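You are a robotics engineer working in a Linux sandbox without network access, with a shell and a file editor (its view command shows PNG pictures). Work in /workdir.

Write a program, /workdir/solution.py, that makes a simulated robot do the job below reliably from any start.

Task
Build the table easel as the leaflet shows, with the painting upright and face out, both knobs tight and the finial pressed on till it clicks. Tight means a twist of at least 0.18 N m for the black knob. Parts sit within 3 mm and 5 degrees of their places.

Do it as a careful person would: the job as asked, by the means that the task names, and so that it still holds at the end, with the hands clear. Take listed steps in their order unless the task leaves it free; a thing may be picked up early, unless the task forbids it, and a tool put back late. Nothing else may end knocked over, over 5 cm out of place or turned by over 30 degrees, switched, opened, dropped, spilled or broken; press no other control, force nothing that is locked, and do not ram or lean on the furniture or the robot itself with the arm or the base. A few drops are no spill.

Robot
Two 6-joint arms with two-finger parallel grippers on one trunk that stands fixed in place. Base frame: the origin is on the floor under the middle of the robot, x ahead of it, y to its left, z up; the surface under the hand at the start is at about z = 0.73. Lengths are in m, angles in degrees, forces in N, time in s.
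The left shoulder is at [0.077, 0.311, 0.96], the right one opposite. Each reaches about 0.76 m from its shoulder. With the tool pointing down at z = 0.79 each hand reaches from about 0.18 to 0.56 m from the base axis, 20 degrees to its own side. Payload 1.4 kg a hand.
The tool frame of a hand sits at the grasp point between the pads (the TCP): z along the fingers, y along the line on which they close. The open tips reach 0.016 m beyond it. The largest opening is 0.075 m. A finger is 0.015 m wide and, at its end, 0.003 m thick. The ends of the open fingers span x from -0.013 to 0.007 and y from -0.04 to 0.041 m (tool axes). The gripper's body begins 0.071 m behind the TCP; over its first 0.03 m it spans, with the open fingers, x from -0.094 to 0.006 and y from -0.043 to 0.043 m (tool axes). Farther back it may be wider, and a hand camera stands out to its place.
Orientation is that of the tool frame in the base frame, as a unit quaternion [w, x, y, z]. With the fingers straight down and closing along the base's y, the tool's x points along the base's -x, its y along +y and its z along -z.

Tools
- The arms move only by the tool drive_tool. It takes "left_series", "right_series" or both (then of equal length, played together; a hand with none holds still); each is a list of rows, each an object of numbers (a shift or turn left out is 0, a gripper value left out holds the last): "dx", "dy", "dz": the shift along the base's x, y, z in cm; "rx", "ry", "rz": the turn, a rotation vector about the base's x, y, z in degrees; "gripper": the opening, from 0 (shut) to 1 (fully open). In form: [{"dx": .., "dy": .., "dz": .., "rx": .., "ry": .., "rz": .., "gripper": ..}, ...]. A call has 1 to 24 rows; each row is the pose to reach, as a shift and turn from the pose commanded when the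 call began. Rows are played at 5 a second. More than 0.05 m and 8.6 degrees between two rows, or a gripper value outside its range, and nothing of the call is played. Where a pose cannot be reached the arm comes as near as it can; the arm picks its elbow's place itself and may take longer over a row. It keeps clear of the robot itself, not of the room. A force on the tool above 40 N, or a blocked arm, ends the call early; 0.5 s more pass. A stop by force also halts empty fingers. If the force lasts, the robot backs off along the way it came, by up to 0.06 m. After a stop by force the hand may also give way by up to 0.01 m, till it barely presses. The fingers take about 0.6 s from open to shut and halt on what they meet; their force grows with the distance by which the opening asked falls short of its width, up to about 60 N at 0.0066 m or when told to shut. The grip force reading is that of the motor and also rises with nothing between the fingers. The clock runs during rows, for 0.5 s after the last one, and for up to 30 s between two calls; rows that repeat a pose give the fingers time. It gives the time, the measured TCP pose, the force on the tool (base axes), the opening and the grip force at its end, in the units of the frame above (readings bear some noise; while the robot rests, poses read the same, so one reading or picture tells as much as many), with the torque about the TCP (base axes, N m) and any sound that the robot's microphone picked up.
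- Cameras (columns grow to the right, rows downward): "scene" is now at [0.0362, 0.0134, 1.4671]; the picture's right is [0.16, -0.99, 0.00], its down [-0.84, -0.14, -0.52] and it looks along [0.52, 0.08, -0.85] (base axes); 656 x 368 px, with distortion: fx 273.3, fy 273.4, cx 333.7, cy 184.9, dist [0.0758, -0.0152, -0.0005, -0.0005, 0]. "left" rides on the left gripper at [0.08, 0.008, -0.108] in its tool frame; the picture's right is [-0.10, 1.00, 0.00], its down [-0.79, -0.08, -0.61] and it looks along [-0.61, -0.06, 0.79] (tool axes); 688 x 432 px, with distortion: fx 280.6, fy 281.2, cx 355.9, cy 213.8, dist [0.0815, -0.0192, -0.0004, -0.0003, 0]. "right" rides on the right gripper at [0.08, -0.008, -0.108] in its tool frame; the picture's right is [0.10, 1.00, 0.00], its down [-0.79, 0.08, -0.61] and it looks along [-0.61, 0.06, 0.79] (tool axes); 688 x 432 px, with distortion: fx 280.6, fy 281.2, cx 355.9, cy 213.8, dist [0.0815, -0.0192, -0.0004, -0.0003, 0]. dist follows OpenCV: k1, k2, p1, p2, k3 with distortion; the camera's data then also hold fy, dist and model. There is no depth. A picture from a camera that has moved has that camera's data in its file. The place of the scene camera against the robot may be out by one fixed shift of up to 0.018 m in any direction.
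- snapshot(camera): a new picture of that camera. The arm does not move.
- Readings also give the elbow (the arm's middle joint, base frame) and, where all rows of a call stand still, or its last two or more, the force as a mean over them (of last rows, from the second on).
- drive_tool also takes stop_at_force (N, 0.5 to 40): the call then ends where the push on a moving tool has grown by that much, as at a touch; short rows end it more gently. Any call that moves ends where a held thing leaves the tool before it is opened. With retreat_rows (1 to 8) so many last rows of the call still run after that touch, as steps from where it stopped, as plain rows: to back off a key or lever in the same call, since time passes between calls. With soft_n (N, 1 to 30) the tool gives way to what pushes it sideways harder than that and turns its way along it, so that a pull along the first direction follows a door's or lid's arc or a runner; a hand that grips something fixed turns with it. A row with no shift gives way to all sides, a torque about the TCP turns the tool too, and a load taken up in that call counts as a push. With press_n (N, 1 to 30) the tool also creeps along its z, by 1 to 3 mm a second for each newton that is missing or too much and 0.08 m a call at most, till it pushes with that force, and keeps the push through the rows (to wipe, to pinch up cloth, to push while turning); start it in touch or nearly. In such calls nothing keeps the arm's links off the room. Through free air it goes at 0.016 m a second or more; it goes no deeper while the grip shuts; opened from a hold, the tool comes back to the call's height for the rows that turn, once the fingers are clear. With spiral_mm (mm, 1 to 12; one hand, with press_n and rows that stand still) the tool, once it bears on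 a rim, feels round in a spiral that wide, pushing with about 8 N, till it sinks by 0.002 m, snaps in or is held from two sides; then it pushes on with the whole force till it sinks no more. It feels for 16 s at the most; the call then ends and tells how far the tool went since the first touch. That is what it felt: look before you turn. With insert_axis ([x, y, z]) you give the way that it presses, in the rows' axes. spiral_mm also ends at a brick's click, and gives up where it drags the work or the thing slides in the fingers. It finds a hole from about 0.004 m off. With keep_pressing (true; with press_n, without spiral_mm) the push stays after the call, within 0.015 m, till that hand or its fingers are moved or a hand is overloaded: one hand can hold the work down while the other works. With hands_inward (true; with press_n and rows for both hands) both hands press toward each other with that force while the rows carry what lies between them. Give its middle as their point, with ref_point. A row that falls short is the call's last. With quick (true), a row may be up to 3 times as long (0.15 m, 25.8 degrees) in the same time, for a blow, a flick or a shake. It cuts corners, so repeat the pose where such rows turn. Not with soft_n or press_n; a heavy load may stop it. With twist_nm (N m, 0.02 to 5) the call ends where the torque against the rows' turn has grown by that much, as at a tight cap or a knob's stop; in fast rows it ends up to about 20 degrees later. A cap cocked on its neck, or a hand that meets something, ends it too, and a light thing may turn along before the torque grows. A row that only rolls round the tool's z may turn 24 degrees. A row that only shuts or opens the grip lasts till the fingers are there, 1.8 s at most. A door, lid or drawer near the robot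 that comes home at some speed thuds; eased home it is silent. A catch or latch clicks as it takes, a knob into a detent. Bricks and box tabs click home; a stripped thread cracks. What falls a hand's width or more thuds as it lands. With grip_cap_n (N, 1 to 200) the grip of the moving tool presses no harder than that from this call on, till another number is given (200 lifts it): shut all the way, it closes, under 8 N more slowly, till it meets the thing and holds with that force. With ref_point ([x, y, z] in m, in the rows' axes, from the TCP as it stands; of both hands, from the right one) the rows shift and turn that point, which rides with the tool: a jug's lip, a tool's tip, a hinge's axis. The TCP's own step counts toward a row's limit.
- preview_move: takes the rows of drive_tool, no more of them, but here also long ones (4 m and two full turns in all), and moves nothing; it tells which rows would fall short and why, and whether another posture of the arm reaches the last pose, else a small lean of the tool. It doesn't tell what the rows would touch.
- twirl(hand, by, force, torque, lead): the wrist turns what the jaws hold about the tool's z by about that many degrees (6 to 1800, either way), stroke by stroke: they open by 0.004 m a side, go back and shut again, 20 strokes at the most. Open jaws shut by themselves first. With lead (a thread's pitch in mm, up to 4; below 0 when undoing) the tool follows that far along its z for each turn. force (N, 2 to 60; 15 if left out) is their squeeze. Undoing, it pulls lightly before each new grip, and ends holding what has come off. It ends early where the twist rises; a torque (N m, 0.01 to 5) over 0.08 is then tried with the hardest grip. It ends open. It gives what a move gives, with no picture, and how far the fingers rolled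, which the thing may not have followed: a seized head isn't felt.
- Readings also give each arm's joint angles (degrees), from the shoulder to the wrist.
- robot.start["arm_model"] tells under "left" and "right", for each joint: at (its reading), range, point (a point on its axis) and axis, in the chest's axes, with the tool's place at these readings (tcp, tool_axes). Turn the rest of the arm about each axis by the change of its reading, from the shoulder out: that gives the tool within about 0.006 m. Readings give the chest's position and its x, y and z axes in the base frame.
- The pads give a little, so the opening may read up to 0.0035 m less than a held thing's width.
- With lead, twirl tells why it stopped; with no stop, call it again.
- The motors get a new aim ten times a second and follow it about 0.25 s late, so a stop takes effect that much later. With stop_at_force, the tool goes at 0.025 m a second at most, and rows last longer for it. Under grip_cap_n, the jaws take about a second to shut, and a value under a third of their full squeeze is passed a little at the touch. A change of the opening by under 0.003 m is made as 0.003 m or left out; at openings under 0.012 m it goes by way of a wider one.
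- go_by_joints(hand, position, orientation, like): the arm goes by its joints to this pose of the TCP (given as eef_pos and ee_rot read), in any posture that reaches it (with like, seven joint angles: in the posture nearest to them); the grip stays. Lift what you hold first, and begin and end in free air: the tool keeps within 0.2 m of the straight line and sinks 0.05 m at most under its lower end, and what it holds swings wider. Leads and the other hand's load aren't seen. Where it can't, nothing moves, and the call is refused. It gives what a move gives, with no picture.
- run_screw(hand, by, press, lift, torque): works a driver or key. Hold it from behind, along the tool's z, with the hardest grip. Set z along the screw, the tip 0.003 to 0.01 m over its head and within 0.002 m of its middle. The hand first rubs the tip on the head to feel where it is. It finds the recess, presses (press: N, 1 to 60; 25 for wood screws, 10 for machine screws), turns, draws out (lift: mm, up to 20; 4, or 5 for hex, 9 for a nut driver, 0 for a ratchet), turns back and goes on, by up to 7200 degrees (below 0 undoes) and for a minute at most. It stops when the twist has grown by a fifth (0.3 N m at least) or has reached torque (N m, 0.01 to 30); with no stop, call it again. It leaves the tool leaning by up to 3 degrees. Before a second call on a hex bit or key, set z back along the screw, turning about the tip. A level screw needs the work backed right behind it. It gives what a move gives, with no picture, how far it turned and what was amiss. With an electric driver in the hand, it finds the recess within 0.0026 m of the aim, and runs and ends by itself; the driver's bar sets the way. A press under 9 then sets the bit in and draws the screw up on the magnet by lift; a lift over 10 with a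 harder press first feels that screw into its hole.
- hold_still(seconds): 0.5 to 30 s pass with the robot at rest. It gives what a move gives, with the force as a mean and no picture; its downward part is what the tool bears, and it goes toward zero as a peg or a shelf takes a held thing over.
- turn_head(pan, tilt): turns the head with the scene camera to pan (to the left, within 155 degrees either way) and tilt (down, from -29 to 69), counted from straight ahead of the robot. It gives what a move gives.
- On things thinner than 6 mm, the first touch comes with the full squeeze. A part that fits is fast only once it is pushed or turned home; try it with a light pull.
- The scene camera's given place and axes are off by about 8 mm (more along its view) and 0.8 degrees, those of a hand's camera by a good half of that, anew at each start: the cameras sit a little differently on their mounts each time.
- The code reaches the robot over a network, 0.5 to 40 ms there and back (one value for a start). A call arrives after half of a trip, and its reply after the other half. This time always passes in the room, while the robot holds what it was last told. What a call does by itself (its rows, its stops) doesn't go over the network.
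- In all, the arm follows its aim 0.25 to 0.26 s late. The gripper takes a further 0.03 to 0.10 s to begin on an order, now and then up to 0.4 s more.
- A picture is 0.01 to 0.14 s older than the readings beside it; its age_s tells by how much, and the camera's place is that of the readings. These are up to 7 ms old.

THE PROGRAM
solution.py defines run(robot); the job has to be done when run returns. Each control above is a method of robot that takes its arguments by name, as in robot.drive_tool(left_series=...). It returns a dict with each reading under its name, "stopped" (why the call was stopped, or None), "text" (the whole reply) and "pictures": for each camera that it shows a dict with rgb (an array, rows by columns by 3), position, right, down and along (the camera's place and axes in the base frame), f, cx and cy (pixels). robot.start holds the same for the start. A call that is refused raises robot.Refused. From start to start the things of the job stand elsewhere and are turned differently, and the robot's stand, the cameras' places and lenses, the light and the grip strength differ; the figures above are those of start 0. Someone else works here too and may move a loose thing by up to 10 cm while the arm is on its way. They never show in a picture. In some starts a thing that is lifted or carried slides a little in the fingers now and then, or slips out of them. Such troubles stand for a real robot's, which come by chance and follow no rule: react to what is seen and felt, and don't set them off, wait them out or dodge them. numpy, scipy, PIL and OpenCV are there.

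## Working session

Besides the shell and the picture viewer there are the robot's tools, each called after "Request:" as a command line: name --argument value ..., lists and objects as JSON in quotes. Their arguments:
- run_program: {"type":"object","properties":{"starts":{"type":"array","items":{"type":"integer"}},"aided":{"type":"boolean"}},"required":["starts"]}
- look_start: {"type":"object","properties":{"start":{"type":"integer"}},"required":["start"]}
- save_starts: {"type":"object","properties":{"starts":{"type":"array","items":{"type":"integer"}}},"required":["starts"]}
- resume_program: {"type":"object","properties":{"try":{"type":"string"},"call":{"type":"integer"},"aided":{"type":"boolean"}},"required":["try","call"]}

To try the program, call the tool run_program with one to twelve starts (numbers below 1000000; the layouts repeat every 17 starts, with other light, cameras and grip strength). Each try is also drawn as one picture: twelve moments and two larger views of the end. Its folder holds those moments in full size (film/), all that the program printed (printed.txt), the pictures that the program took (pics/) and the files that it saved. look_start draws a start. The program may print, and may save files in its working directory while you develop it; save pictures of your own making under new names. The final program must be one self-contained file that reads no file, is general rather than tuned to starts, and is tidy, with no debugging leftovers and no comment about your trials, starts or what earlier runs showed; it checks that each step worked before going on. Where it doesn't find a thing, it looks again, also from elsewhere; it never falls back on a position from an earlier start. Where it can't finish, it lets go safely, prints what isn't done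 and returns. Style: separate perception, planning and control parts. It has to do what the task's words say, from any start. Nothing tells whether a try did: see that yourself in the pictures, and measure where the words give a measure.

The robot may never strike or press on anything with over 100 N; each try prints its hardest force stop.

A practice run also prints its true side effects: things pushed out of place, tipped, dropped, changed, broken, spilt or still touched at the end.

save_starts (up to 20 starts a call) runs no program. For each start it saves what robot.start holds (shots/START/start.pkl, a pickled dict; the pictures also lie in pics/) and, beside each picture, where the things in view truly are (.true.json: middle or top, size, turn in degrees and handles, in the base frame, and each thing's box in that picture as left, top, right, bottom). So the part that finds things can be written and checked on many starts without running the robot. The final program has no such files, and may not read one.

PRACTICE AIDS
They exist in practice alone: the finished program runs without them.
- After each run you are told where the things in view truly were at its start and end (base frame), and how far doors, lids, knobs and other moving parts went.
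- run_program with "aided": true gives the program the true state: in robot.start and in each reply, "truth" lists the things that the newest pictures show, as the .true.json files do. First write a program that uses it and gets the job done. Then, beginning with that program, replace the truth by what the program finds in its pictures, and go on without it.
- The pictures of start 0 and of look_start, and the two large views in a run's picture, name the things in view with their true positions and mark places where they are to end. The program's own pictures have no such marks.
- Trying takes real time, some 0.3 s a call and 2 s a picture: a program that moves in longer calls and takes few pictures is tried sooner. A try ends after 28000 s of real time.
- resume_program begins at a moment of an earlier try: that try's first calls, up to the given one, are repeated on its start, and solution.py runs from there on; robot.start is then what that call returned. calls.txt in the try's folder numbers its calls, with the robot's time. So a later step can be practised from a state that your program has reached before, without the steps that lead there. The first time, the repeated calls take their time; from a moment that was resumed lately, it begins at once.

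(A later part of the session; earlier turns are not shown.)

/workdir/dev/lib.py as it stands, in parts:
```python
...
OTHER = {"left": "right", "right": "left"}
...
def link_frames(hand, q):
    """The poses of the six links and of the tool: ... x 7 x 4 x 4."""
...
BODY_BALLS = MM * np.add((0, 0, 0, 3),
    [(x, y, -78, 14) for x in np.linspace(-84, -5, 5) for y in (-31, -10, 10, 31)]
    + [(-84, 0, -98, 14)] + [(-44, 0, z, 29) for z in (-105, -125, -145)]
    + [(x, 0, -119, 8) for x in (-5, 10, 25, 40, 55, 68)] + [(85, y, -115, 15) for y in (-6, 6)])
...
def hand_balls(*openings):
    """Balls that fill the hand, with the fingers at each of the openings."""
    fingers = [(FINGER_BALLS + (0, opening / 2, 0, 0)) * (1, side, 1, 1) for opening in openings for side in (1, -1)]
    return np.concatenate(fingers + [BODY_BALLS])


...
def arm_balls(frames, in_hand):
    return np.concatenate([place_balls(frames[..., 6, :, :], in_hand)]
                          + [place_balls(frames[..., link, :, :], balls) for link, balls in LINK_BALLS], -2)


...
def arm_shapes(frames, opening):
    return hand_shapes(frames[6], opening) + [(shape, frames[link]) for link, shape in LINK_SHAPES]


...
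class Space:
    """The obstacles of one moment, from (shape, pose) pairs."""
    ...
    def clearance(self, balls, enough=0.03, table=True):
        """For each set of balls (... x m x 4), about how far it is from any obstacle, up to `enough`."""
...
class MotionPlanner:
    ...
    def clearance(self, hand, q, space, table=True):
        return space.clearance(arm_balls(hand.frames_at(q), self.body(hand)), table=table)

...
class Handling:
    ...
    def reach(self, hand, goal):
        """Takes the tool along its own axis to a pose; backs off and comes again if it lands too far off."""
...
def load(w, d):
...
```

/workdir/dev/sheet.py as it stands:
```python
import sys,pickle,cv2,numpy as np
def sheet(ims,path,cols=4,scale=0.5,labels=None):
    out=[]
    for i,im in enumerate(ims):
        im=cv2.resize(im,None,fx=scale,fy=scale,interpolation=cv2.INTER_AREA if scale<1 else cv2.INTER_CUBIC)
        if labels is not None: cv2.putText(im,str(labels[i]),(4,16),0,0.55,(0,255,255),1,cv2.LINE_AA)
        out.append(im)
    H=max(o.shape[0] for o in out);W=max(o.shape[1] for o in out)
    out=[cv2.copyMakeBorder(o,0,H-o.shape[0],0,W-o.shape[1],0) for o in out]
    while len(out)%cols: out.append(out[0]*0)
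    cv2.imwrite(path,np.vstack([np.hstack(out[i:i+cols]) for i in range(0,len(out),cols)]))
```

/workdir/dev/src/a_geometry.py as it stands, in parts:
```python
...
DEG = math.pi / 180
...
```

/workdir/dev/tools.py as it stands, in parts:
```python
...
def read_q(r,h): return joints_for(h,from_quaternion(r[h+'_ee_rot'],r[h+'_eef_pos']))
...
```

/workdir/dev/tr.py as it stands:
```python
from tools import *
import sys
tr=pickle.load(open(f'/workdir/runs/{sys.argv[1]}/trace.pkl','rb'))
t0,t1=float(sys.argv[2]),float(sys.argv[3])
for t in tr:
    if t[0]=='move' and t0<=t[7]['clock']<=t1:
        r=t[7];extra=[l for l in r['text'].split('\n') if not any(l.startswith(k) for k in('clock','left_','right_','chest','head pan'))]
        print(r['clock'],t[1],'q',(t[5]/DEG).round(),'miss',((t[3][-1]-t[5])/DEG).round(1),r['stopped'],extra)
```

```bash
cd /workdir/dev; cat src/a_geometry.py src/b_shapes.py src/c2_robot.py; cat tools.py
```

```text
import functools
import itertools
import math
import re
from dataclasses import dataclass, field

import cv2
import numpy as np
from scipy.linalg import block_diag
from scipy.spatial import ConvexHull, cKDTree
from scipy.spatial.transform import Rotation

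# ======================================================================
# Geometry: poses are 4 x 4 matrices, lengths in m, angles in radians
# ======================================================================

MM = 0.001
DEG = math.pi / 180
X, Y, Z = np.eye(3)


def unit(v):
    v = np.asarray(v, float)
    return v / np.maximum(np.linalg.norm(v, axis=-1, keepdims=True), 1e-12)


def pose(R=None, p=(0, 0, 0)):
    T = np.eye(4)
    if R is not None:
        T[:3, :3] = R
    T[:3, 3] = p
    return T


def shift(x=0.0, y=0.0, z=0.0):
    return pose(None, (x, y, z))


def turn(rotvec):
    return pose(cv2.Rodrigues(np.asarray(rotvec, float))[0])


def turn_x(a):
    c, s = math.cos(a), math.sin(a)
    return np.array([[1, 0, 0, 0], [0, c, -s, 0], [0, s, c, 0], [0, 0, 0, 1]])


def turn_y(a):
    c, s = math.cos(a), math.sin(a)
    return np.array([[c, 0, s, 0], [0, 1, 0, 0], [-s, 0, c, 0], [0, 0, 0, 1]])


def turn_z(a):
    c, s = math.cos(a), math.sin(a)
    return np.array([[c, -s, 0, 0], [s, c, 0, 0], [0, 0, 1, 0], [0, 0, 0, 1]])


def inverse(T):
    return np.linalg.inv(T)


def apply(T, points):
    return np.asarray(points, float) @ T[:3, :3].T + T[:3, 3]


def transform_each(T, points):
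    return np.einsum("nij,nj->ni", T[:, :3, :3], points) + T[:, :3, 3]


def rotvec(T):
    return Rotation.from_matrix(T[:3, :3]).as_rotvec()


def nudge(delta):
    """The pose of a small step: three shifts, then a rotation vector."""
    T = turn(delta[3:6])
    T[:3, 3] = delta[:3]
    return T


def step_between(A, B):
    """The step, in A's own axes, that leads from pose A to pose B."""
    D = inverse(A) @ B
    return np.r_[D[:3, 3], rotvec(D)]


def blend(A, B, t):
    return A @ nudge(step_between(A, B) * t)


def skew(v):
    return np.array([[0, -v[2], v[1]], [v[2], 0, -v[0]], [-v[1], v[0], 0]])


def adjoint(T):
    """Maps a step in T's own axes to the same motion in the outer axes."""
    R = T[:3, :3]
    A = np.zeros((6, 6))
    A[:3, :3] = A[3:, 3:] = R
    A[:3, 3:] = skew(T[:3, 3]) @ R
    return A


def frame(z, x_hint, p=(0, 0, 0)):
    """The pose (or poses) with this z axis whose x axis is nearest to x_hint."""
    z = unit(z)
    y = unit(np.cross(z, x_hint))
    T = np.zeros(y.shape[:-1] + (4, 4)) + np.eye(4)
    T[..., :3, 0], T[..., :3, 1], T[..., :3, 2], T[..., :3, 3] = np.cross(y, z), y, z, p
    return T


def angle_between(a, b):
    return math.acos(min(1.0, max(-1.0, float(unit(a) @ unit(b)))))


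def heading(T):
    return math.atan2(T[1, 0], T[0, 0])


def wrap(a):
    return (a + math.pi) % (2 * math.pi) - math.pi


def from_quaternion(q, p):
    return pose(Rotation.from_quat([q[1], q[2], q[3], q[0]]).as_matrix(), p)


# ======================================================================
# Shapes: the edges that a camera sees, and the convex solids that hide them
# ======================================================================

COLOURS = ("beech", "birch", "walnut", "brass", "black", "canvas", "sky", "field", "table", "other")


def rectangle(width, depth, z, x=0.0, y=0.0):
    return np.array([[x + i * width / 2, y + j * depth / 2, z]
                     for i, j in ((1, -1), (1, 1), (-1, 1), (-1, -1))]) * MM


def circle(diameter, z, x=0.0, y=0.0, sides=24):
    a = np.arange(sides) * 2 * math.pi / sides
    r = diameter / 2 * (1 + (math.pi / sides) ** 2 / 3)
    return np.c_[x + r * np.cos(a), y + r * np.sin(a), np.full(sides, z)] * MM


def hull_planes(points):
    planes = ConvexHull(points).equations
    return planes[np.unique(planes.round(5), axis=0, return_index=True)[1]]


@dataclass(eq=False)
class Solid:
    """A convex piece: its corners, the planes that bound it, and those of its holes."""
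    corners: np.ndarray
    planes: np.ndarray
    holes: list


class Shape:
    """A part's model. Its pieces are given as stacks of rings, in mm."""

    def __init__(self):
        self.start, self.end = np.zeros((0, 3)), np.zeros((0, 3))
        self.face_a, self.face_b = np.zeros((0, 3)), np.zeros((0, 3))
        self.sharp, self.line = np.zeros(0, bool), np.zeros(0, int)
        self.trust = np.zeros(0)
        self.solids = []
        self.corners, self.middle, self.radius = np.zeros((0, 3)), np.zeros(3), 0.0
        self.skin, self.skin_normal, self.skin_colour = np.zeros((0, 3)), np.zeros((0, 3)), np.zeros(0, int)

    def _edges(self, start, end, face_a, face_b, sharp, trust, one_line):
        n = len(start)
        first = self.line.max() + 1 if len(self.line) else 0
        self.start, self.end = np.r_[self.start, start], np.r_[self.end, end]
        self.face_a = np.r_[self.face_a, np.broadcast_to(face_a, (n, 3))]
        self.face_b = np.r_[self.face_b, np.broadcast_to(face_b, (n, 3))]
        self.sharp = np.r_[self.sharp, np.broadcast_to(sharp, n)]
        self.trust = np.r_[self.trust, np.broadcast_to(trust, n)]
        self.line = np.r_[self.line, first + (np.arange(n) * 4 // n if one_line else np.arange(n))]

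    @staticmethod
    def _sides(lower, upper):
        return unit(np.cross(np.roll(lower + upper, -1, 0) - lower - upper, upper - lower))

    def _cover(self, points, colour, count=360):
        """Strews points of one colour evenly over a convex piece."""
        hull = ConvexHull(points)
        a, b, c = points[hull.simplices].transpose(1, 0, 2)
        area = np.cumsum(np.linalg.norm(np.cross(b - a, c - a), axis=1))
        k = np.arange(count)
        facet = np.searchsorted(area, (k + 0.5) / count * area[-1])
        u, v = np.sqrt(k * 0.7549 % 1)[:, None], (k * 0.5698 % 1)[:, None]
        self.skin = np.r_[self.skin, (1 - u) * a[facet] + u * (1 - v) * b[facet] + u * v * c[facet]]
        self.skin_normal = np.r_[self.skin_normal, hull.equations[facet, :3]]
        self.skin_colour = np.r_[self.skin_colour, np.full(count, COLOURS.index(colour))]

    def paint(self, colour, low, high):
        """Gives the skin within a box (mm) another colour, or none."""
        inside = np.all((self.skin >= np.multiply(low, MM)) & (self.skin <= np.multiply(high, MM)), axis=1)
        self.skin_colour[inside] = COLOURS.index(colour) if colour else -1
        return self

    def body(self, rings, colour=None, at=np.eye(4), ends=(1, 1), trust=1.0):
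        """A convex piece; `ends` tells how far to trust its two end rims."""
        rings = [apply(at, r) for r in rings]
        is_round = len(rings[0]) > 4
        sides = [self._sides(a, b) for a, b in zip(rings, rings[1:])]
        for a, b, n in zip(rings, rings[1:], sides):
            self._edges(a, b, np.roll(n, 1, 0), n, not is_round, trust, is_round)
        faces = [-at[:3, 2]] + sides + [at[:3, 2]]
        rims = [ends[0]] + [1] * (len(rings) - 2) + [ends[1]]
        for ring, a, b, rim in zip(rings, faces, faces[1:], rims):
            if np.any(rim):
                crease = np.sum(a * b * np.ones_like(ring), axis=1) < math.cos(50 * DEG)
                self._edges(ring, np.roll(ring, -1, 0), a, b, crease, np.multiply(rim, trust), is_round)
        points = np.concatenate([r[::2] if is_round else r for r in rings])
        self.solids.append(Solid(points, hull_planes(points), []))
        self.corners = np.r_[self.corners, points]
        self.middle = (self.corners.min(0) + self.corners.max(0)) / 2
        self.radius = np.linalg.norm(self.corners - self.middle, axis=1).max()
        if colour:
            self._cover(points, colour)
        return self

    def hole(self, lower, upper, at=np.eye(4), open_ends=(True, True)):
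        """A hole through the last piece."""
        lower, upper = apply(at, lower), apply(at, upper)
        wall = -self._sides(lower, upper)
        for ring, out, is_open in zip((lower, upper), (-at[:3, 2], at[:3, 2]), open_ends):
            if is_open:
                self._edges(ring, np.roll(ring, -1, 0), wall, out, True, 1.0, len(ring) > 4)
        every = 2 if len(lower) > 4 else 1
        planes = hull_planes(np.r_[lower[::every], upper[::every]])
        self.solids[-1].holes.append(planes)
        self.skin_colour[np.all(self.skin @ planes[:, :3].T + planes[:, 3] < MM, axis=1)] = -1
        return self

    def mark(self, ring, trust=1.0):
        """A flat outline on an upward face."""
        self._edges(ring, np.roll(ring, -1, 0), Z, Z, True, trust, False)
        return self

    def block(self, width, depth, z0, z1, x=0.0, y=0.0, **options):
        return self.body([rectangle(width, depth, z, x, y) for z in (z0, z1)], **options)

    def lathe(self, profile, **options):
        return self.body([circle(d, z) for z, d in profile], **options)

    def slot(self, width, depth, z0, z1, x=0.0, **options):
        return self.hole(rectangle(width, depth, z0, x), rectangle(width, depth, z1, x), **options)

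    def bore(self, diameter, z0, z1, x=0.0, **options):
        return self.hole(circle(diameter, z0, x), circle(diameter, z1, x), **options)

    def balls(self):
        """Balls (x, y, z, radius) that roughly fill the shape."""
        balls = []
        for solid in self.solids:
            low, high = solid.corners.min(0), solid.corners.max(0)
            radius = (high - low).min() / 2
            counts = np.ceil((high - low - 2 * radius) / max(1.5 * radius, 12 * MM) - 1e-6).astype(int) + 1
            axes = [np.linspace(a + radius, b - radius, n) for a, b, n in zip(low, high, counts)]
            balls += [(*centre, radius) for centre in itertools.product(*axes)]
        return np.array(balls)

    def hides(self, eye, points):
        """Which of the points (own axes) lie behind this shape, seen from the eye."""
        rays = points - eye
        reach = np.linalg.norm(rays, axis=1)
        hidden = np.zeros(len(points), bool)

        def span(planes, rays, enter, leave):
            slope = rays @ planes[:, :3].T
            slope[np.abs(slope) < 1e-12] = 1e-12
            t = -(planes[:, :3] @ eye + planes[:, 3]) / slope
            return (np.maximum(enter, np.where(slope < 0, t, -np.inf).max(1)),
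                    np.minimum(leave, np.where(slope > 0, t, np.inf).min(1)))

        for solid in self.solids:
            enter, leave = span(solid.planes, rays, 0.0, 1.0)
            inside = leave - enter
            hit = np.flatnonzero(inside > 0)
            for hole in solid.holes if len(hit) else ():
                a, b = span(hole, rays[hit], enter[hit], leave[hit])
                inside[hit] -= np.maximum(b - a, 0)
            hidden |= inside * reach > 0.6 * MM
        return hidden


# ======================================================================
# The robot's body: kinematics (for one posture or an array of them) and shapes
# ======================================================================

SIDE = {"left": 1.0, "right": -1.0}
HANDS = tuple(SIDE)
OTHER = {"left": "right", "right": "left"}
JOINT_LOW = np.array([-148, -88, 2, -88, 2, -118]) * DEG
JOINT_HIGH = np.array([173, 118, 175, 88, 178, 118]) * DEG
TOOL_OFFSET = np.array([0.044, 0, 0.1663])
FULL_OPENING = 0.075
CAMERA_MOUNT = {
    hand: frame((-0.6093, -0.06 * s, 0.7907), (-0.0972 * s, 0.9952, 0), (0.0797, 0.0082 * s, -0.107))
    for hand, s in SIDE.items()}
SHOULDER = {hand: shift(0.06, 0.3 * s, 0.96) for hand, s in SIDE.items()}


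def joint_axes(hand):
    s = SIDE[hand]
    return np.array([-s * Z, Y, Y, Y, -s * X, -s * Z])


def link_frames(hand, q):
    """The poses of the six links and of the tool: ... x 7 x 4 x 4."""
    q = np.asarray(q, float) - (0, 0, 0, 0, math.pi / 2, 0)
    origins = (SHOULDER[hand][:3, 3], (0.02, 0, 0), (0, 0, 0.264), (-0.06, 0, 0.245), (0, 0, 0.074), (0, 0, 0))
    frames, T = [], np.eye(4)
    for j, (origin, axis) in enumerate(zip(origins, joint_axes(hand))):
        K = np.zeros((4, 4))
        K[:3, :3] = skew(axis)
        angle = q[..., j, None, None]
        T = T @ (pose(None, origin) + np.sin(angle) * K + (1 - np.cos(angle)) * (K @ K))
        frames.append(T)
    return np.stack(frames + [T @ pose(None, TOOL_OFFSET)], -3)


def tool_at(hand, q):
    return link_frames(hand, q)[..., 6, :, :]


def joints_for(hand, T):
    """The joint angles that put the tool at T; NaN where it is out of reach."""
    s, R = SIDE[hand], T[..., :3, :3]
    wrist = T[..., :3, 3] - R @ TOOL_OFFSET - SHOULDER[hand][:3, 3]
    swing = np.arctan2(wrist[..., 1], wrist[..., 0])
    cos, sin = np.cos(swing)[..., None], np.sin(swing)[..., None]
    ahead, aside = cos * R[..., 0, :] + sin * R[..., 1, :], cos * R[..., 1, :] - sin * R[..., 0, :]
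    pitch = (np.arctan2(ahead[..., 2], R[..., 2, 2]) + math.pi / 3) % (2 * math.pi) - math.pi / 3
    r = np.hypot(wrist[..., 0], wrist[..., 1]) - 0.02 - 0.074 * np.sin(pitch)
    z = wrist[..., 2] - 0.074 * np.cos(pitch)
    upper, lower = 0.264, math.hypot(0.06, 0.245)
    c = (r * r + z * z - upper ** 2 - lower ** 2) / (2 * upper * lower)
    bend = np.arccos(np.where(np.abs(c) <= 1, c, np.nan))
    shoulder = np.arctan2(r, z) - np.arctan2(lower * np.sin(bend), upper + lower * c)
    elbow = bend + math.atan2(0.06, 0.245)
    return np.stack([-s * swing, shoulder, elbow, pitch - shoulder - elbow,
                     math.pi / 2 + s * np.arcsin(np.clip(aside[..., 2], -1, 1)),
                     -s * np.arctan2(aside[..., 0], aside[..., 1])], -1)


def joint_room(q):
    """How far the nearest joint is from its limit, a stretched elbow or a folded wrist."""
    low = JOINT_LOW + np.array([0, 0, 26, 0, 8, 0]) * DEG
    high = JOINT_HIGH - np.array([0, 0, 12, 0, 8, 0]) * DEG
    return np.nan_to_num(np.minimum(q - low, high - q).min(-1), nan=-1.0)


def world_axes(hand, frames):
    return np.einsum("...jab,jb->...ja", frames[..., :6, :3, :3], joint_axes(hand))


def jacobian(hand, q):
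    """The tool's step, in its own axes, for a turn of each joint: 6 x 6."""
    frames = link_frames(hand, q)
    axes, R = world_axes(hand, frames), frames[6, :3, :3]
    return np.c_[np.cross(axes, frames[6, :3, 3] - frames[:6, :3, 3]) @ R, axes @ R].T


def gravity_torques(hand, q, load=0.0):
    """The torque that the weight of the arm and its load puts on each joint."""
    frames = link_frames(hand, q)
    axes, torques = world_axes(hand, frames), 0.0
    for link, middle, mass in ((1, (0, 0, 0.132), 1.5), (2, (-0.044, 0, 0.161), 1.46), (3, (0, 0, 0.074), 0.4),
                               (6, (-0.035, 0, -0.1), 0.65), (6, (0, 0, 0.01), load)):
        lever = (frames[..., link, :3, :] @ np.r_[middle, 1])[..., None, :] - frames[..., :6, :3, 3]
        torques = torques - 9.81 * mass * np.cross(axes, lever)[..., 2] * (np.arange(6) <= link)
    return torques


# A finger's cross-sections: z, the span in x, and the span in y from the pad outward (mm).
FINGER = np.array([(-60.5, -80, 7.2, 2.95, 26.6), (-32.5, -49, 6.0, 2.16, 16.45),
                   (-10.5, -29.2, 5.9, 0.72, 7.36), (16.2, -6, 5.9, 0.0, 2.75)])


def make_finger(side):
    rings = [rectangle(x1 - x0, y1 - y0, z, (x0 + x1) / 2, side * (y0 + y1) / 2) for z, x0, x1, y0, y1 in FINGER]
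    shape = Shape()
    for k in range(3):
        shape.body(rings[k:k + 2], ends=(0, int(k == 2)))
    x, _, z = (shape.start + shape.end).T / 2 / MM
    outward = (side * shape.face_a[:, 1] > 0.5) | (side * shape.face_b[:, 1] > 0.5)
    shape.trust[(z < -33) | ((x < -5) & (z < 10) & outward)] = 0
    return shape.block(104, 27, -75, -54, -44, side * 15, trust=0)


FINGER_SHAPES = {side: make_finger(side) for side in (1, -1)}
HAND_SHAPE = Shape().block(106, 90, -92, -63, -44).block(58, 58, -165, -92, -44).block(24, 30, -110, -92, -84)
CAMERA_SHAPE = Shape().block(104, 12, -126, -113, 32).block(34, 32, -132, -102, 86)
LINK_SHAPES = [(4, Shape().block(130, 66, -33, 33, -30)), (3, Shape().block(84, 70, -40, 50, -8)),
               (2, Shape().block(66, 66, 0, 245, -56)), (1, Shape().block(80, 90, -40, 305))]


def finger_balls():
    """Balls (x, y, z, radius) that fill the finger on the +y side, with its pad at y = 0."""
    balls, z = [], 14.8
    while z > -58:
        x0, x1, y0, y1 = (np.interp(z, FINGER[:, 0], FINGER[:, k]) for k in range(1, 5))
        r = (y1 - y0) / 2
        for x in np.linspace(x0 + 1.2 * r, x1 - 0.9 * r, math.ceil((x1 - x0) / max(2 * r, 4.5))):
            balls.append((x, y0 + r, z, r))
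        z -= max(1.5 * r, 4.0)
    balls += [(x, y, -61, 8) for x in (-89, -76, 0) for y in (9, 20)]
    return np.array(balls) * MM


FINGER_BALLS = finger_balls()
# The balls of the hand's body and of the links are a little too large, to keep these well clear.
BODY_BALLS = MM * np.add((0, 0, 0, 3),
    [(x, y, -78, 14) for x in np.linspace(-84, -5, 5) for y in (-31, -10, 10, 31)]
    + [(-84, 0, -98, 14)] + [(-44, 0, z, 29) for z in (-105, -125, -145)]
    + [(x, 0, -119, 8) for x in (-5, 10, 25, 40, 55, 68)] + [(85, y, -115, 15) for y in (-6, 6)])
LINK_BALLS = [(link, MM * np.add((0, 0, 0, 8), balls)) for link, balls in (
    (4, [(0, 0, 0, 38), (-40, 0, 0, 38), (-72, 0, 0, 38)]),
    (3, [(0, 0, 0, 46), (-35, 0, 36, 34)]),
    (2, [(-58, 0, z, 36) for z in (60, 105, 150, 195)]),
    (1, [(0, 0, z, 48) for z in (90, 150, 210)] + [(0, 0, 264, 62)]))]


def hand_balls(*openings):
    """Balls that fill the hand, with the fingers at each of the openings."""
    fingers = [(FINGER_BALLS + (0, opening / 2, 0, 0)) * (1, side, 1, 1) for opening in openings for side in (1, -1)]
    return np.concatenate(fingers + [BODY_BALLS])


def place_balls(T, balls):
    """Balls (m x 4) moved by one pose or many: ... x m x 4."""
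    centres = balls[:, :3] @ np.swapaxes(T[..., :3, :3], -1, -2) + T[..., None, :3, 3]
    return np.concatenate([centres, np.broadcast_to(balls[:, 3:], centres.shape[:-1] + (1,))], -1)


def arm_balls(frames, in_hand):
    return np.concatenate([place_balls(frames[..., 6, :, :], in_hand)]
                          + [place_balls(frames[..., link, :, :], balls) for link, balls in LINK_BALLS], -2)


def hand_shapes(tool, opening):
    """The (shape, pose) pairs of a hand: its two fingers, its body and its camera."""
    fingers = [(FINGER_SHAPES[side], tool @ shift(y=side * opening / 2)) for side in (1, -1)]
    return fingers + [(HAND_SHAPE, tool), (CAMERA_SHAPE, tool)]


def arm_shapes(frames, opening):
    return hand_shapes(frames[6], opening) + [(shape, frames[link]) for link, shape in LINK_SHAPES]


TRUNK = Shape().block(400, 900, 700, 885, -40).block(110, 110, 885, 1400).block(200, 200, 1380, 1560)
from lib import *
import pickle,json,time
from sheet import sheet
np.set_printoptions(precision=2,suppress=True,linewidth=170)
U6=np.r_[[1e3]*3,[1/DEG]*3]
NAMES={'easel base':'base','easel upright':'upright','easel mast':'mast','stop peg':'peg','easel ledge':'ledge','landscape painting':'painting','canvas holder':'holder','top rail':'rail','brass collar':'collar','black knob':'knob','walnut finial':'finial','fittings board':'board'}
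def read_q(r,h): return joints_for(h,from_quaternion(r[h+'_ee_rot'],r[h+'_eef_pos']))
def truth_pose(t):
    n=NAMES[t['name']];k=KINDS[n];R=turn_z(t['yaw']*DEG)
    if n in('upright','mast','peg'):R=R@turn_x(-90*DEG)
    if n=='holder':R=R@turn_y(math.pi)@turn_z(math.pi)
    if n=='finial':R=R@turn_x(-82*DEG)
    return shift(*t['centre'])@R@shift(*-k.shape.middle)
def draw(view,nodes=None,z=1.0,centre=None,size=None,gam=0.8,marks=None):
    P=view.picture;w=view.world;nodes=nodes or [t for t in w.things if t.known]
    size=size or (int(P.width*z),int(P.height*z));c=np.array([P.width/2,P.height/2]) if centre is None else P.project(apply(inverse(view.pose),centre))
    s=-z if view.camera is not w.head else z
    M=np.array([[s,0,size[0]/2-s*c[0]],[0,s,size[1]/2-s*c[1]]]);im=cv2.warpAffine((255*(P.rgb[:,:,::-1]/255.)**gam).astype(np.uint8),M,size,flags=cv2.INTER_CUBIC)
    if nodes:
        E,S=view.render(nodes,4/max(1,z/1.5))
        for p,o in zip(E.pixel@M[:,:2].T+M[:,2],E.owner):
            ok=None if marks is None else marks.get(nodes[o])
            cv2.circle(im,tuple((p*16).astype(int)),12,(255,255,0) if ok is None else (0,255,0) if ok else (0,0,255),-1,cv2.LINE_AA,4)
    return im
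import glob
NAMES['ribbed parts board']='tray'
def truth_things(s):
    d={}
    for f in sorted(glob.glob(f'/workdir/shots/{s}/pics/*.true.json')):
        for t in json.load(open(f))['things']: d[(t['name'],tuple(t['centre']))]=t
    return list(d.values())
def poses_from_truth(things):
    out=[(NAMES[t['name']],truth_pose(t)) for t in things if t['name'] in NAMES and NAMES[t['name']] not in('tray','board')]
    m=next(T for n,T in out if n=='mast');p=next(T for n,T in out if n=='painting')
    c=apply(m,(0.0185*-1,0,0.1195));out.append(('tray',shift(c[0],c[1],TABLE_Z)@turn_z(heading(m))))
    c=apply(p,(0,-0.1,0));out.append(('board',shift(c[0],c[1],TABLE_Z)@turn_z(heading(p)+math.pi/2)))
    return out
def truth_world(s):
    w=World();st=pickle.load(open(f'/workdir/shots/{s}/start.pkl','rb'))
    for h in HANDS:
        w.arm_moved(w.hands[h],PARKED.copy(),np.zeros(6));w.hands[h].lens=Lens(st['pictures'][h])
    for n,T in poses_from_truth(truth_things(s)):
        t=next(t for t in w.all(n) if not t.known);w.put(t,T,spread(1,.5))
    return w
```

```bash
cd /workdir/dev; python tr.py 021_start9 95 160 | cut -c1-260
```

```text
97.1 right q [ 57.  28. 124.  25. 113. -73.] miss [ 0.2 -0.1 -0.1 -0.   0.2  0.1] None ["right joints allow a turn about the tool's z of: [200.0, -40.0]"]
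99.3 right q [ 57.  31. 125.  21. 113. -73.] miss [ 0.   0.  -0.2 -0.1 -0.  -0.1] None ["right joints allow a turn about the tool's z of: [200.0, -40.0]"]
101.2 right q [ 57.  33. 125.  20. 113. -73.] miss [ 0.1  0.7  0.  -1.2  0.  -0. ] None ["right joints allow a turn about the tool's z of: [200.0, -40.0]"]
105.7 right q [ 59.  27. 121.  33. 111. -71.] miss [ 1.4 -0.5  2.4 -3.4  2.   1.3] None ["right joints allow a turn about the tool's z of: [200.0, -40.0]"]
112.9 right q [-32.  -1.  93.  77.  86. -22.] miss [ 1.8  0.7 -0.8  1.2  3.6  2. ] None ["right joints allow a turn about the tool's z of: [150.0, -100.0]"]
116.8 left q [ 24.  38. 105.  -1. 104.  16.] miss [ 0.  -0.2  0.2 -0.2 -0.  -0.1] None ["left joints allow a turn about the tool's z of: [140.0, -100.0]"]
118.8 left q [ 23.  41. 103.  -2. 103.  16.] miss [-0.2  0.1 -0.1 -0.2  0.1 -0. ] None ["left joints allow a turn about the tool's z of: [130.0, -100.0]"]
120.8 left q [ 23.  44. 100.  -3. 103.  15.] miss [-0.1  0.1  0.2 -0.4  0.3 -0.2] None ["left joints allow a turn about the tool's z of: [130.0, -100.0]"]
122.6 left q [ 22.  46.  99.  -4. 103.  15.] miss [ 0.2 -0.1  0.   0.3 -0.   0.3] None ["left joints allow a turn about the tool's z of: [130.0, -100.0]"]
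124.3 left q [ 23.  43. 102.  -3. 103.  16.] miss [ 0.2 -0.  -0.1 -0.2  0.1 -0.2] None ["left joints allow a turn about the tool's z of: [140.0, -100.0]"]
126.3 left q [ 22.  46.  99.  -4. 103.  15.] miss [ 0.1 -0.  -0.1 -0.1  0.   0.5] None ["left joints allow a turn about the tool's z of: [130.0, -100.0]"]
129.4 left q [ 23.  42.  99.   2. 103.  15.] miss [-0.1 -0.1 -0.1 -0.5 -0.  -0. ] None ["left joints allow a turn about the tool's z of: [130.0, -100.0]"]
135.3 left q [ 34.  19. 134. -25.  50. -75.] miss [-0.   0.2 -0.  -0.3 -0.6 -0. ] None ["left joints allow a turn about the tool's z of: [40.0, -200.0]"]
140.9 right q [ 13.  26. 118.  10.  27.   1.] miss [ 0.5 -0.5 -2.1  5.4  2.5 -2.3] None ["right joints allow a turn about the tool's z of: [120.0, -120.0]"]
143.0 right q [ 16.  26. 120.   2.  28.   7.] miss [ 0.4 -0.2 -1.9  5.5  2.9 -2. ] None ["right joints allow a turn about the tool's z of: [110.0, -130.0]"]
145.1 right q [ 18.  27. 121.  -3.  30.  10.] miss [ 0.3 -0.3 -2.1  5.6  2.1 -2.2] None ["right joints allow a turn about the tool's z of: [110.0, -130.0]"]
146.6 right q [ 19.  28. 121.  -6.  30.  11.] miss [ 0.2 -0.2 -2.1  6.5  2.  -1.4] None ["right joints allow a turn about the tool's z of: [110.0, -130.0]"]
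148.4 right q [ 16.  27. 121.  -1.  30.   8.] miss [ 0.7 -0.5 -1.8  5.6  1.  -1.8] None ["right joints allow a turn about the tool's z of: [110.0, -130.0]"]
150.3 right q [ 19.  28. 121.  -4.  30.  12.] miss [ 0.2 -0.  -1.5  4.8  1.8 -2.1] None ["right joints allow a turn about the tool's z of: [110.0, -130.0]"]
152.1 right q [ 17.  27. 120.   0.  30.   7.] miss [ 0.4 -0.3 -1.   4.8  0.8 -1.1] None ["right joints allow a turn about the tool's z of: [110.0, -130.0]"]
154.0 right q [ 19.  28. 120.  -4.  31.  12.] miss [ 0.3 -0.1 -0.7  4.7  1.6 -2. ] None ["right joints allow a turn about the tool's z of: [110.0, -130.0]"]
155.9 right q [ 17.  26. 120.  -0.  30.   8.] miss [ 0.1 -0.2 -1.   5.5  0.9 -1.5] None ["right joints allow a turn about the tool's z of: [110.0, -130.0]"]
157.8 right q [ 19.  28. 120.  -4.  30.  11.] miss [ 0.3 -0.  -0.3  3.7  1.8 -1.2] None ["right joints allow a turn about the tool's z of: [110.0, -130.0]"]
```

```bash
cd /workdir/runs/021_start9; ls | head; awk '$1>=96 && $1<=114' printed.txt | cut -c1-250; grep -n "" calls.txt | awk -F: '$1>0' | grep -E "t= ?(99|10[0-9])\.|10[0-9]\.[0-9] s" | cut -c1-300 | head -20; sed -n 40,52p calls.txt | cut -c1-300
```

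```text
calls.txt
cp0019.pkl
cp0036.pkl
cp0067.pkl
film
film.png
pics
printed.txt
solution.py
trace.pkl
  97.1   look right #31 5 bad: [] [('base', 0.82, '[-0.0 -0.0 0.0|0.0 0.1 -0.0]')]
 101.2   put down [-0.1 0.3 0.7|0.6 0.1 -0.0]
 105.7   look right #36 4 bad: [] [('base', 0.83, '[-0.2 0.1 0.2|-0.2 -0.0 -0.4]')]
 105.7 CHECKPOINT 36 base
 105.7 STEP mast
 105.7  route mast 3.7 left other hand [-0. -4. 98.] [0.   0.79 0.61] [-1.  0. -0.] [0.43 0.08 0.84]
33:33 101.2 s drive_tool
34:34 103.2 s drive_tool
35:35 105.7 s drive_tool
36:36 105.7 s snapshot
37:37 109.9 s drive_tool
40 116.9 s snapshot
41 118.8 s drive_tool
42 118.8 s snapshot
43 120.8 s drive_tool
44 122.6 s drive_tool
45 124.3 s drive_tool
46 126.3 s drive_tool
47 127.2 s drive_tool
48 129.4 s drive_tool
49 129.4 s snapshot
50 135.3 s drive_tool
51 135.3 s snapshot
52 140.9 s drive_tool
```

```bash
cd /workdir; cp solution.py /tmp/sol_021.py; cat > solution.py <<'E'
def run(robot):
    print(robot.start["text"])
    r=robot.drive_tool(right_series=[{"gripper":0.049/0.075}]);print(r["text"])
    r=robot.drive_tool(right_series=[{"dz":0.5*k} for k in range(1,9)]);print(r["text"])
E
cd dev; python - <<'E'
from tools import *
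tr=pickle.load(open('/workdir/runs/021_start9/trace.pkl','rb'))
for t in tr:
    if t[0]=='move' and 100<t[7]['clock']<106:
        print(t[7]['text']);print((t[3]/DEG).round(1));print((t[4]/DEG).round(1))
E
```

```text
clock: 101.2
left_eef_pos: [0.2837, 0.4484, 1.0313]
left_ee_rot: [0.075, -0.089, 0.992, 0.04]
left_wrist_force: [1.2, 0.0, -4.0]
left_torque: [-0.07, -0.12, 0.09]
left_grip_width: 0.075
left_finger_force: 0.1
left_joint angles: [-30.0, 0.1, 0.0, 92.0, 78.1, 90.5, -19.9]
left_elbow: [0.078, 0.31, 1.224]
right_eef_pos: [0.3154, -0.096, 0.7679]
right_ee_rot: [0.003, 0.885, -0.42, 0.198]
right_wrist_force: [-3.2, -6.0, 4.4]
right_torque: [0.34, 0.25, 0.21]
right_grip_width: 0.0417
right_finger_force: 56.9
right_joint angles: [57.0, 32.7, 0.0, 124.6, 19.9, 112.7, -72.8]
right_elbow: [0.1491, -0.1641, 1.1819]
right joints allow a turn about the tool's z of: [200.0, -40.0]
chest position: [-0.0001, -0.0001, 0.9601]
chest axes: [[1.0, 0.0, 0.0], [0.0, 1.0, 0.0001], [0.0, -0.0001, 1.0]]
head pan, tilt: [-12.7, 59.8]
[[ 57.   31.3 124.6  20.9 112.7 -72.9]
 [ 57.   31.5 124.6  20.7 112.7 -72.9]
 [ 57.   32.  124.6  20.2 112.7 -72.9]
 [ 57.1  32.8 124.6  19.3 112.7 -72.9]
 [ 57.1  33.2 124.6  18.8 112.7 -72.8]
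 [ 57.1  33.3 124.6  18.7 112.7 -72.8]
 [ 57.1  33.3 124.6  18.7 112.7 -72.8]]
[[ 57.1  31.2 124.   20.3 115.4 -73.1]
 [ 57.   31.8 124.   19.9 115.4 -73.1]
 [ 57.1  32.3 124.   19.3 115.3 -73. ]
 [ 57.2  33.  124.   18.5 115.3 -72.8]
 [ 57.3  33.5 123.9  18.  115.3 -72.8]
 [ 57.3  33.6 123.9  17.8 115.3 -72.7]
 [ 57.3  33.6 123.9  17.8 115.3 -72.7]]
clock: 105.7
left_eef_pos: [0.2837, 0.4484, 1.0313]
left_ee_rot: [0.075, -0.089, 0.992, 0.04]
left_wrist_force: [1.2, -0.7, -4.5]
left_torque: [-0.05, -0.11, 0.07]
left_grip_width: 0.075
left_finger_force: 0.0
left_joint angles: [-30.0, 0.1, 0.0, 92.0, 78.1, 90.5, -19.9]
left_elbow: [0.078, 0.31, 1.224]
right_eef_pos: [0.3031, -0.0897, 0.8071]
right_ee_rot: [0.02, 0.89, -0.42, 0.178]
right_wrist_force: [2.4, -0.4, -4.7]
right_torque: [-0.03, -0.1, 0.06]
right_grip_width: 0.0489
right_finger_force: 0.0
right_joint angles: [58.5, 26.6, 0.0, 120.9, 32.5, 110.6, -71.0]
right_elbow: [0.1319, -0.1821, 1.1958]
right joints allow a turn about the tool's z of: [200.0, -40.0]
chest position: [-0.0001, -0.0001, 0.9601]
chest axes: [[1.0, 0.0, 0.0], [0.0, 1.0, 0.0], [0.0, 0.0, 1.0]]
head pan, tilt: [-12.7, 59.8]
[[ 56.9  32.7 124.5  20.1 112.6 -72.8]
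 [ 57.2  32.2 124.5  20.6 112.6 -72.6]
 [ 57.6  31.2 124.3  21.8 112.6 -72.2]
 [ 58.3  29.8 124.1  23.8 112.6 -71.5]
 [ 58.9  28.4 123.8  25.8 112.6 -70.8]
 [ 59.5  27.  123.5  27.8 112.7 -70.1]
 [ 59.9  26.3 123.2  28.9 112.7 -69.7]
 [ 60.   26.1 123.2  29.3 112.7 -69.6]
 [ 60.   26.1 123.2  29.3 112.7 -69.6]]
[[ 57.3  31.6 123.9  20.6 112.7 -72.3]
 [ 57.8  30.8 124.2  21.3 112.6 -72. ]
 [ 58.2  29.8 123.5  22.6 112.7 -71.5]
 [ 58.8  28.4 123.3  24.6 112.9 -70.8]
 [ 59.4  27.  123.   26.6 113.  -70.1]
 [ 60.   25.7 122.6  28.5 113.1 -69.5]
 [ 60.4  24.9 122.4  29.7 113.2 -69.1]
 [ 60.5  24.7 122.3  30.  113.2 -69. ]
 [ 60.5  24.7 122.3  30.  113.2 -69. ]]
```

Request:
resume_program --try "021_start9" --call 33

```text
start 9: the program ran to its end; ended at 105 s after 2 calls; force stops 0; side effects: none; picture: runs/022_start9/film.png
truly, at the start (base frame, m): easel base middle [0.48, -0.126, 0.756], turned -93.0 degrees; easel upright middle [0.567, 0.021, 0.752], turned -91.0 degrees; stop peg middle [0.43, -0.297, 0.749], turned -91.0 degrees; brass collar middle [0.553, -0.558, 0.734], turned 30.0 degrees; easel upright middle [0.568, 0.075, 0.752], turned -91.0 degrees; stop peg middle [0.429, -0.347, 0.749], turned -91.0 degrees; brass collar middle [0.419, -0.454, 0.74], turned -176.0 degrees; easel mast middle [0.57, 0.131, 0.752], turned -91.0 degrees; easel ledge middle [0.567, 0.326, 0.749], turned 168.0 degrees; top rail middle [0.628, 0.186, 0.75], turned -6.0 degrees; landscape painting middle [0.527, -0.499, 0.791], turned 179.0 degrees; canvas holder middle [0.627, -0.33, 0.746], turned 89.0 degrees; black knob middle [0.416, -0.394, 0.744], turned 115.0 degrees; black knob middle [0.492, -0.407, 0.744], turned -26.0 degrees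; walnut finial middle [0.551, -0.379, 0.747], turned 33.0 degrees; shipping label middle [0.383, 0.461, 0.805], turned -90.0 degrees
truly, at the end (base frame, m): easel base middle [0.319, -0.091, 0.756], turned 132.0 degrees; easel upright middle [0.567, 0.021, 0.752], turned -91.0 degrees; easel upright middle [0.568, 0.075, 0.752], turned -91.0 degrees; easel mast middle [0.57, 0.131, 0.752], turned -91.0 degrees; easel ledge middle [0.567, 0.326, 0.749], turned 168.0 degrees; top rail middle [0.628, 0.186, 0.75], turned -6.0 degrees; landscape painting middle [0.527, -0.499, 0.791], turned 179.0 degrees; canvas holder middle [0.627, -0.33, 0.746], turned 89.0 degrees; shipping label middle [0.383, 0.461, 0.805], turned -90.0 degrees; label feeder middle [0.409, 0.461, 0.767], turned -90.0 degrees; ribbed parts board middle [0.565, 0.149, 0.737], turned -91.0 degrees; red tape gun middle [0.447, 0.605, 0.759], turned 2.0 degrees; fittings board middle [0.529, -0.399, 0.745], turned -91.0 degrees; brown carton right bottom flap middle [0.338, 0.776, 0.734], turned to -0.0 degrees (shut 90.0, open 0.0)
truly, parts that move: brown carton right bottom flap turns from 90 (shut) to 0 (open) degrees: -0 at the start, -0 to -0 on the way, -0 at the end
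 0.075
left_finger_force: 0.1
left_joint angles: [-30.0, 0.1, 0.0, 92.0, 78.1, 90.5, -19.9]
left_elbow: [0.0781, 0.31, 1.2239]
right_eef_pos: [0.3153, -0.0961, 0.7678]
right_ee_rot: [0.003, 0.885, -0.42, 0.198]
right_wrist_force: [-2.1, -5.4, 3.3]
right_torque: [0.34, 0.21, 0.26]
right_grip_width: 0.0417
right_finger_force: 57.3
right_joint angles: [57.0, 32.7, 0.0, 124.6, 19.9, 112.7, -72.8]
right_elbow: [0.149, -0.1639, 1.1821]
right joints allow a turn about the tool's z of: [200.0, -40.0]
chest position: [-0.0001, -0.0001, 0.9601]
chest axes: [[1.0, 0.0, 0.0], [0.0, 1.0, 0.0001], [0.0, -0.0001, 1.0]]
head pan, tilt: [-12.7, 59.8]
clock: 103.2
left_eef_pos: [0.2838, 0.4484, 1.0312]
left_ee_rot: [0.075, -0.089, 0.992, 0.041]
left_wrist_force: [0.8, -0.5, -3.8]
left_mean force: [0.93, -0.71, -3.96]
left_torque: [-0.06, -0.12, 0.06]
left_grip_width: 0.075
left_finger_force: 0.0
left_joint angles: [-30.0, 0.1, 0.0, 92.0, 78.1, 90.5, -19.9]
left_elbow: [0.0781, 0.31, 1.2239]
right_eef_pos: [0.3154, -0.0968, 0.7678]
right_ee_rot: [0.004, 0.885, -0.421, 0.197]
right_wrist_force: [0.7, 0.4, 0.6]
right_mean force: [0.07, -0.19, 0.05]
right_torque: [-0.02, -0.04, 0.01]
right_grip_width: 0.0489
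right_finger_force: 0.1
right_joint angles: [56.8, 32.6, 0.0, 124.6, 20.0, 112.6, -72.8]
right_elbow: [0.149, -0.1639, 1.1821]
right hand out of reach, approached as far as the arm can: row 1 (row 1: the arm can't take that pose from this posture; short by 0.0 m and 3.0 degrees)
right joints allow a turn about the tool's z of: [200.0, -40.0]
chest position: [-0.0001, -0.0001, 0.9601]
chest axes: [[1.0, 0.0, 0.0], [0.0, 1.0, 0.0], [0.0, 0.0, 1.0]]
head pan, tilt: [-12.7, 59.8]
clock: 105.3
left_eef_pos: [0.2838, 0.4484, 1.0312]
left_ee_rot: [0.075, -0.089, 0.992, 0.041]
left_wrist_force: [1.1, -2.0, -4.1]
left_torque: [-0.09, -0.1, 0.04]
left_grip_width: 0.075
left_finger_force: 0.0
left_joint angles: [-30.0, 0.1, 0.0, 92.0, 78.1, 90.5, -19.9]
left_elbow: [0.0781, 0.31, 1.2239]
right_eef_pos: [0.3191, -0.0933, 0.8001]
right_ee_rot: [0.011, 0.886, -0.422, 0.192]
right_wrist_force: [-1.1, -0.2, -4.4]
right_torque: [0.13, 0.0, -0.09]
right_grip_width: 0.0489
right_finger_force: 0.0
right_joint angles: [56.5, 28.1, 0.0, 121.2, 28.8, 112.2, -73.0]
right_elbow: [0.14, -0.18, 1.1931]
right joints allow a turn about the tool's z of: [200.0, -40.0]
chest position: [-0.0001, -0.0001, 0.9601]
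chest axes: [[1.0, 0.0, 0.0], [0.0, 1.0, 0.0], [0.0, 0.0, 1.0]]
head pan, tilt: [-12.7, 59.8]
```

```bash
cd /workdir; cat > solution.py <<'E'
def show(r):
    print([l for l in r["text"].split("\n") if not l.startswith(("left_","chest","head","right_elbow","right joints"))])
def sync(robot,r):
    return robot.go_by_joints(hand="right",position=list(r["right_eef_pos"]),orientation=list(r["right_ee_rot"]),like=list(r["right_joint angles"]))
def run(robot):
    r=robot.start;show(r)
    try:
        r=sync(robot,r);show(r)
    except robot.Refused as e: print("refused",e)
    r=robot.drive_tool(right_series=[{"gripper":0.049/0.075}]);show(r)
    try:
        r=sync(robot,r);show(r)
    except robot.Refused as e: print("refused",e)
    r=robot.drive_tool(right_series=[{"dz":0.5*k} for k in range(1,9)]);show(r)
    r=sync(robot,r);show(r)
E
```

```text
(no output)
```

Request:
resume_program --try "021_start9" --call 33

```text
start 9: the program ran to its end; ended at 107 s after 5 calls; force stops 0; side effects: none; picture: runs/023_start9/film.png
truly, at the start (base frame, m): easel base middle [0.48, -0.126, 0.756], turned -93.0 degrees; easel upright middle [0.567, 0.021, 0.752], turned -91.0 degrees; stop peg middle [0.43, -0.297, 0.749], turned -91.0 degrees; brass collar middle [0.553, -0.558, 0.734], turned 30.0 degrees; easel upright middle [0.568, 0.075, 0.752], turned -91.0 degrees; stop peg middle [0.429, -0.347, 0.749], turned -91.0 degrees; brass collar middle [0.419, -0.454, 0.74], turned -176.0 degrees; easel mast middle [0.57, 0.131, 0.752], turned -91.0 degrees; easel ledge middle [0.567, 0.326, 0.749], turned 168.0 degrees; top rail middle [0.628, 0.186, 0.75], turned -6.0 degrees; landscape painting middle [0.527, -0.499, 0.791], turned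 179.0 degrees; canvas holder middle [0.627, -0.33, 0.746], turned 89.0 degrees; black knob middle [0.416, -0.394, 0.744], turned 115.0 degrees; black knob middle [0.492, -0.407, 0.744], turned -26.0 degrees; walnut finial middle [0.551, -0.379, 0.747], turned 33.0 degrees; shipping label middle [0.383, 0.461, 0.805], turned -90.0 degrees
truly, at the end (base frame, m): easel base middle [0.319, -0.092, 0.756], turned 132.0 degrees; easel upright middle [0.567, 0.021, 0.752], turned -91.0 degrees; easel upright middle [0.568, 0.075, 0.752], turned -91.0 degrees; easel mast middle [0.57, 0.131, 0.752], turned -91.0 degrees; easel ledge middle [0.567, 0.326, 0.749], turned 168.0 degrees; top rail middle [0.628, 0.186, 0.75], turned -6.0 degrees; landscape painting middle [0.527, -0.499, 0.791], turned 179.0 degrees; canvas holder middle [0.627, -0.33, 0.746], turned 89.0 degrees; shipping label middle [0.383, 0.461, 0.805], turned -90.0 degrees; label feeder middle [0.409, 0.461, 0.767], turned -90.0 degrees; ribbed parts board middle [0.565, 0.149, 0.737], turned -91.0 degrees; red tape gun middle [0.447, 0.605, 0.759], turned 2.0 degrees; fittings board middle [0.529, -0.399, 0.745], turned -91.0 degrees; brown carton right bottom flap middle [0.338, 0.776, 0.734], turned to -0.0 degrees (shut 90.0, open 0.0)
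truly, parts that move: brown carton right bottom flap turns from 90 (shut) to 0 (open) degrees: -0 at the start, -0 to -0 on the way, -0 at the end
['clock: 101.2', 'right_eef_pos: [0.3153, -0.0961, 0.7678]', 'right_ee_rot: [0.003, 0.885, -0.42, 0.198]', 'right_wrist_force: [-2.1, -5.4, 3.3]', 'right_torque: [0.34, 0.21, 0.26]', 'right_grip_width: 0.0417', 'right_finger_force: 57.3', 'right_joint angles: [57.0, 32.7, 0.0, 124.6, 19.9, 112.7, -72.8]']
['clock: 102.0', 'right_eef_pos: [0.3152, -0.0965, 0.7677]', 'right_ee_rot: [0.003, 0.885, -0.421, 0.197]', 'right_wrist_force: [0.6, 0.2, -0.6]', 'right_torque: [-0.1, -0.25, 0.07]', 'right_grip_width: 0.0417', 'right_finger_force: 57.3', 'right_joint angles: [56.9, 32.6, 0.0, 124.6, 20.0, 112.6, -72.7]']
['clock: 103.1', 'right_eef_pos: [0.3151, -0.0967, 0.7677]', 'right_ee_rot: [0.004, 0.885, -0.421, 0.197]', 'right_wrist_force: [0.5, -1.1, 0.2]', 'right_mean force: [0.17, -0.1, -0.44]', 'right_torque: [0.0, -0.01, -0.01]', 'right_grip_width: 0.0489', 'right_finger_force: 0.0', 'right_joint angles: [56.8, 32.6, 0.0, 124.6, 20.0, 112.6, -72.7]']
['clock: 103.8', 'right_eef_pos: [0.3151, -0.0967, 0.7677]', 'right_ee_rot: [0.004, 0.885, -0.421, 0.197]', 'right_wrist_force: [0.1, 0.3, 0.0]', 'right_torque: [-0.05, -0.02, 0.01]', 'right_grip_width: 0.0489', 'right_finger_force: 0.1', 'right_joint angles: [56.8, 32.6, 0.0, 124.6, 20.0, 112.6, -72.7]']
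['clock: 106.0', 'right_eef_pos: [0.3125, -0.1017, 0.799]', 'right_ee_rot: [0.013, 0.886, -0.42, 0.195]', 'right_wrist_force: [0.2, -0.8, -5.2]', 'right_torque: [0.09, -0.06, -0.05]', 'right_grip_width: 0.0489', 'right_finger_force: 0.0', 'right_joint angles: [56.8, 26.8, 0.0, 124.0, 27.4, 112.5, -72.9]']
['clock: 106.8', 'right_eef_pos: [0.3123, -0.1025, 0.7987]', 'right_ee_rot: [0.015, 0.886, -0.42, 0.195]', 'right_wrist_force: [-0.1, 1.1, -0.4]', 'right_torque: [-0.04, 0.02, -0.04]', 'right_grip_width: 0.0489', 'right_finger_force: 0.1', 'right_joint angles: [56.7, 26.9, 0.0, 124.1, 27.5, 112.5, -72.9]']
```

```bash
cd /workdir/dev; cat > /tmp/q.py <<'E'
from tools import *
import re
M=[]
for run in ['021_start1','021_start11','021_start7','020_start1','020_start7','020_start2']:
    tr=pickle.load(open(f'/workdir/runs/{run}/trace.pkl','rb'));bad=False;least=[]
    for t in tr:
        if t[0]!='move': continue
        r=t[7];h=t[1];o=OTHER[h]
        sp=Space(arm_shapes(link_frames(o,read_q(r,o)),r[o+'_grip_width']))
        g=sp.clearance(arm_balls(link_frames(h,t[4]),hand_balls(r[h+'_grip_width'])),0.1,table=False)
        gb=sp.clearance(arm_balls(link_frames(h,t[4]),BODY_BALLS),0.1,table=False)
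        m=re.search('.*out of reach.*',r['text'])
        if m: bad=True;print(run,r['clock'],m.group(0)[50:],(g*1e3).round(),(gb*1e3).round(),(t[5]/DEG).round())
        else: least.append((round(g.min()*1e3),round(gb.min()*1e3),r['clock']))
        if t[6] and not bad: M.append(np.abs(t[3][-1]-t[5])/DEG)
    print(run,sorted(least)[:8])
M=np.array(M);print(len(M),np.percentile(M,[50,90,99,99.8,100],axis=0))
E
python /tmp/q.py 2>&1 | cut -c1-400 || true; cd /workdir/dev; PYTHONPATH=. python /tmp/q.py | cut -c1-400
```

```text
Traceback (most recent call last):
  File "/tmp/q.py", line 1, in <module>
    from tools import *
ModuleNotFoundError: No module named 'tools'Traceback (most recent call last):
  File "/tmp/q.py", line 1, in <module>
    from tools import *
  File "/workdir/dev/tools.py", line 1, in <module>
    from lib import *
  File "/workdir/dev/lib.py", line 7, in <module>
    import cv2
ModuleNotFoundError: No module named 'cv2'
```

```bash
cd /workdir/dev; cp /tmp/q.py q.py; python q.py | cut -c1-400
```

```text
021_start1 [(-12, -12, 590.9), (-8, -8, 586.7), (1, 1, 585.0), (5, 18, 731.0), (9, 9, 582.9), (12, 15, 621.3), (14, 26, 598.8), (14, 26, 611.9)]
021_start11 1179.1 arm can: row 8 (row 8: joint 4 at its end (1 is at the shoulder); short by 0.003 m and 0.0 degrees) [40. 41. 42. 44. 47. 49. 50. 50. 50.] [51. 57. 57. 60. 62. 58. 59. 60. 60.] [ 41.  21.  68.  87. 119.  91.]
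021_start11 [(-4, 21, 669.0), (-4, 26, 667.3), (-3, 21, 665.3), (-2, 24, 674.1), (4, 22, 409.0), (5, 5, 845.7), (7, 7, 529.5), (7, 7, 1168.5)]
021_start7 971.5 arm can: row 20 (row 20: the arm would meet the other arm; short by 0.001 m and 3.0 degrees) [ 38.  43.  40.  41.  43.  44.  44.  42.  39.  37.  33.  30.  23.  19.  17.  13.   7.  -4.  -9. -24. -32. -33. -33.] [ 48.  58.  53.  52.  51.  51.  50.  50.  48.  46.  42.  38.  30.  19.  17.  13.   7.  -4.  -9. -24. -32. -33. -33.] [ 43.  33.  66.  37. 121.  45.]
021_start7 990.1 arm can: row 1 (row 1: the arm can't take that pose from this posture; short by 0.017 m and 5.0 degrees) [100. 100. 100. 100. 100. 100. 100. 100. 100. 100. 100. 100. 100. 100. 100. 100. 100. 100. 100.] [100. 100. 100. 100. 100. 100. 100. 100. 100. 100. 100. 100. 100. 100. 100. 100. 100. 100. 100.] [ 23.  61.  18.  76.  34. -57.]
021_start7 [(-16, -16, 975.5), (1, 24, 731.5), (2, 28, 729.8), (4, 36, 735.6), (7, 21, 580.8), (7, 30, 567.6), (9, 36, 727.8), (11, 32, 582.7)]
020_start1 [(18, 18, 132.2), (24, 30, 143.3), (25, 25, 138.4), (26, 26, 136.1), (26, 28, 134.2), (27, 27, 187.5), (30, 43, 238.1), (30, 45, 245.7)]
020_start7 [(11, 56, 172.5), (12, 57, 174.4), (16, 57, 176.9), (17, 57, 185.5), (23, 29, 170.3), (41, 96, 165.0), (42, 100, 188.9), (72, 100, 194.4)]
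020_start2 [(1, 44, 182.2), (2, 48, 186.7), (6, 48, 180.5), (15, 57, 178.4), (23, 23, 216.0), (23, 23, 220.5), (24, 68, 176.3), (25, 25, 213.7)]
824 [[ 0.09  0.18  0.24  0.24  0.13  0.12]
 [ 0.23  0.52  0.78  0.77  0.39  0.35]
 [ 0.77  3.    5.06  6.36  3.14  0.7 ]
 [ 1.33  3.53  7.13  7.98  4.05  0.96]
 [ 2.21  6.13  8.26  8.37  4.27 12.07]]
```

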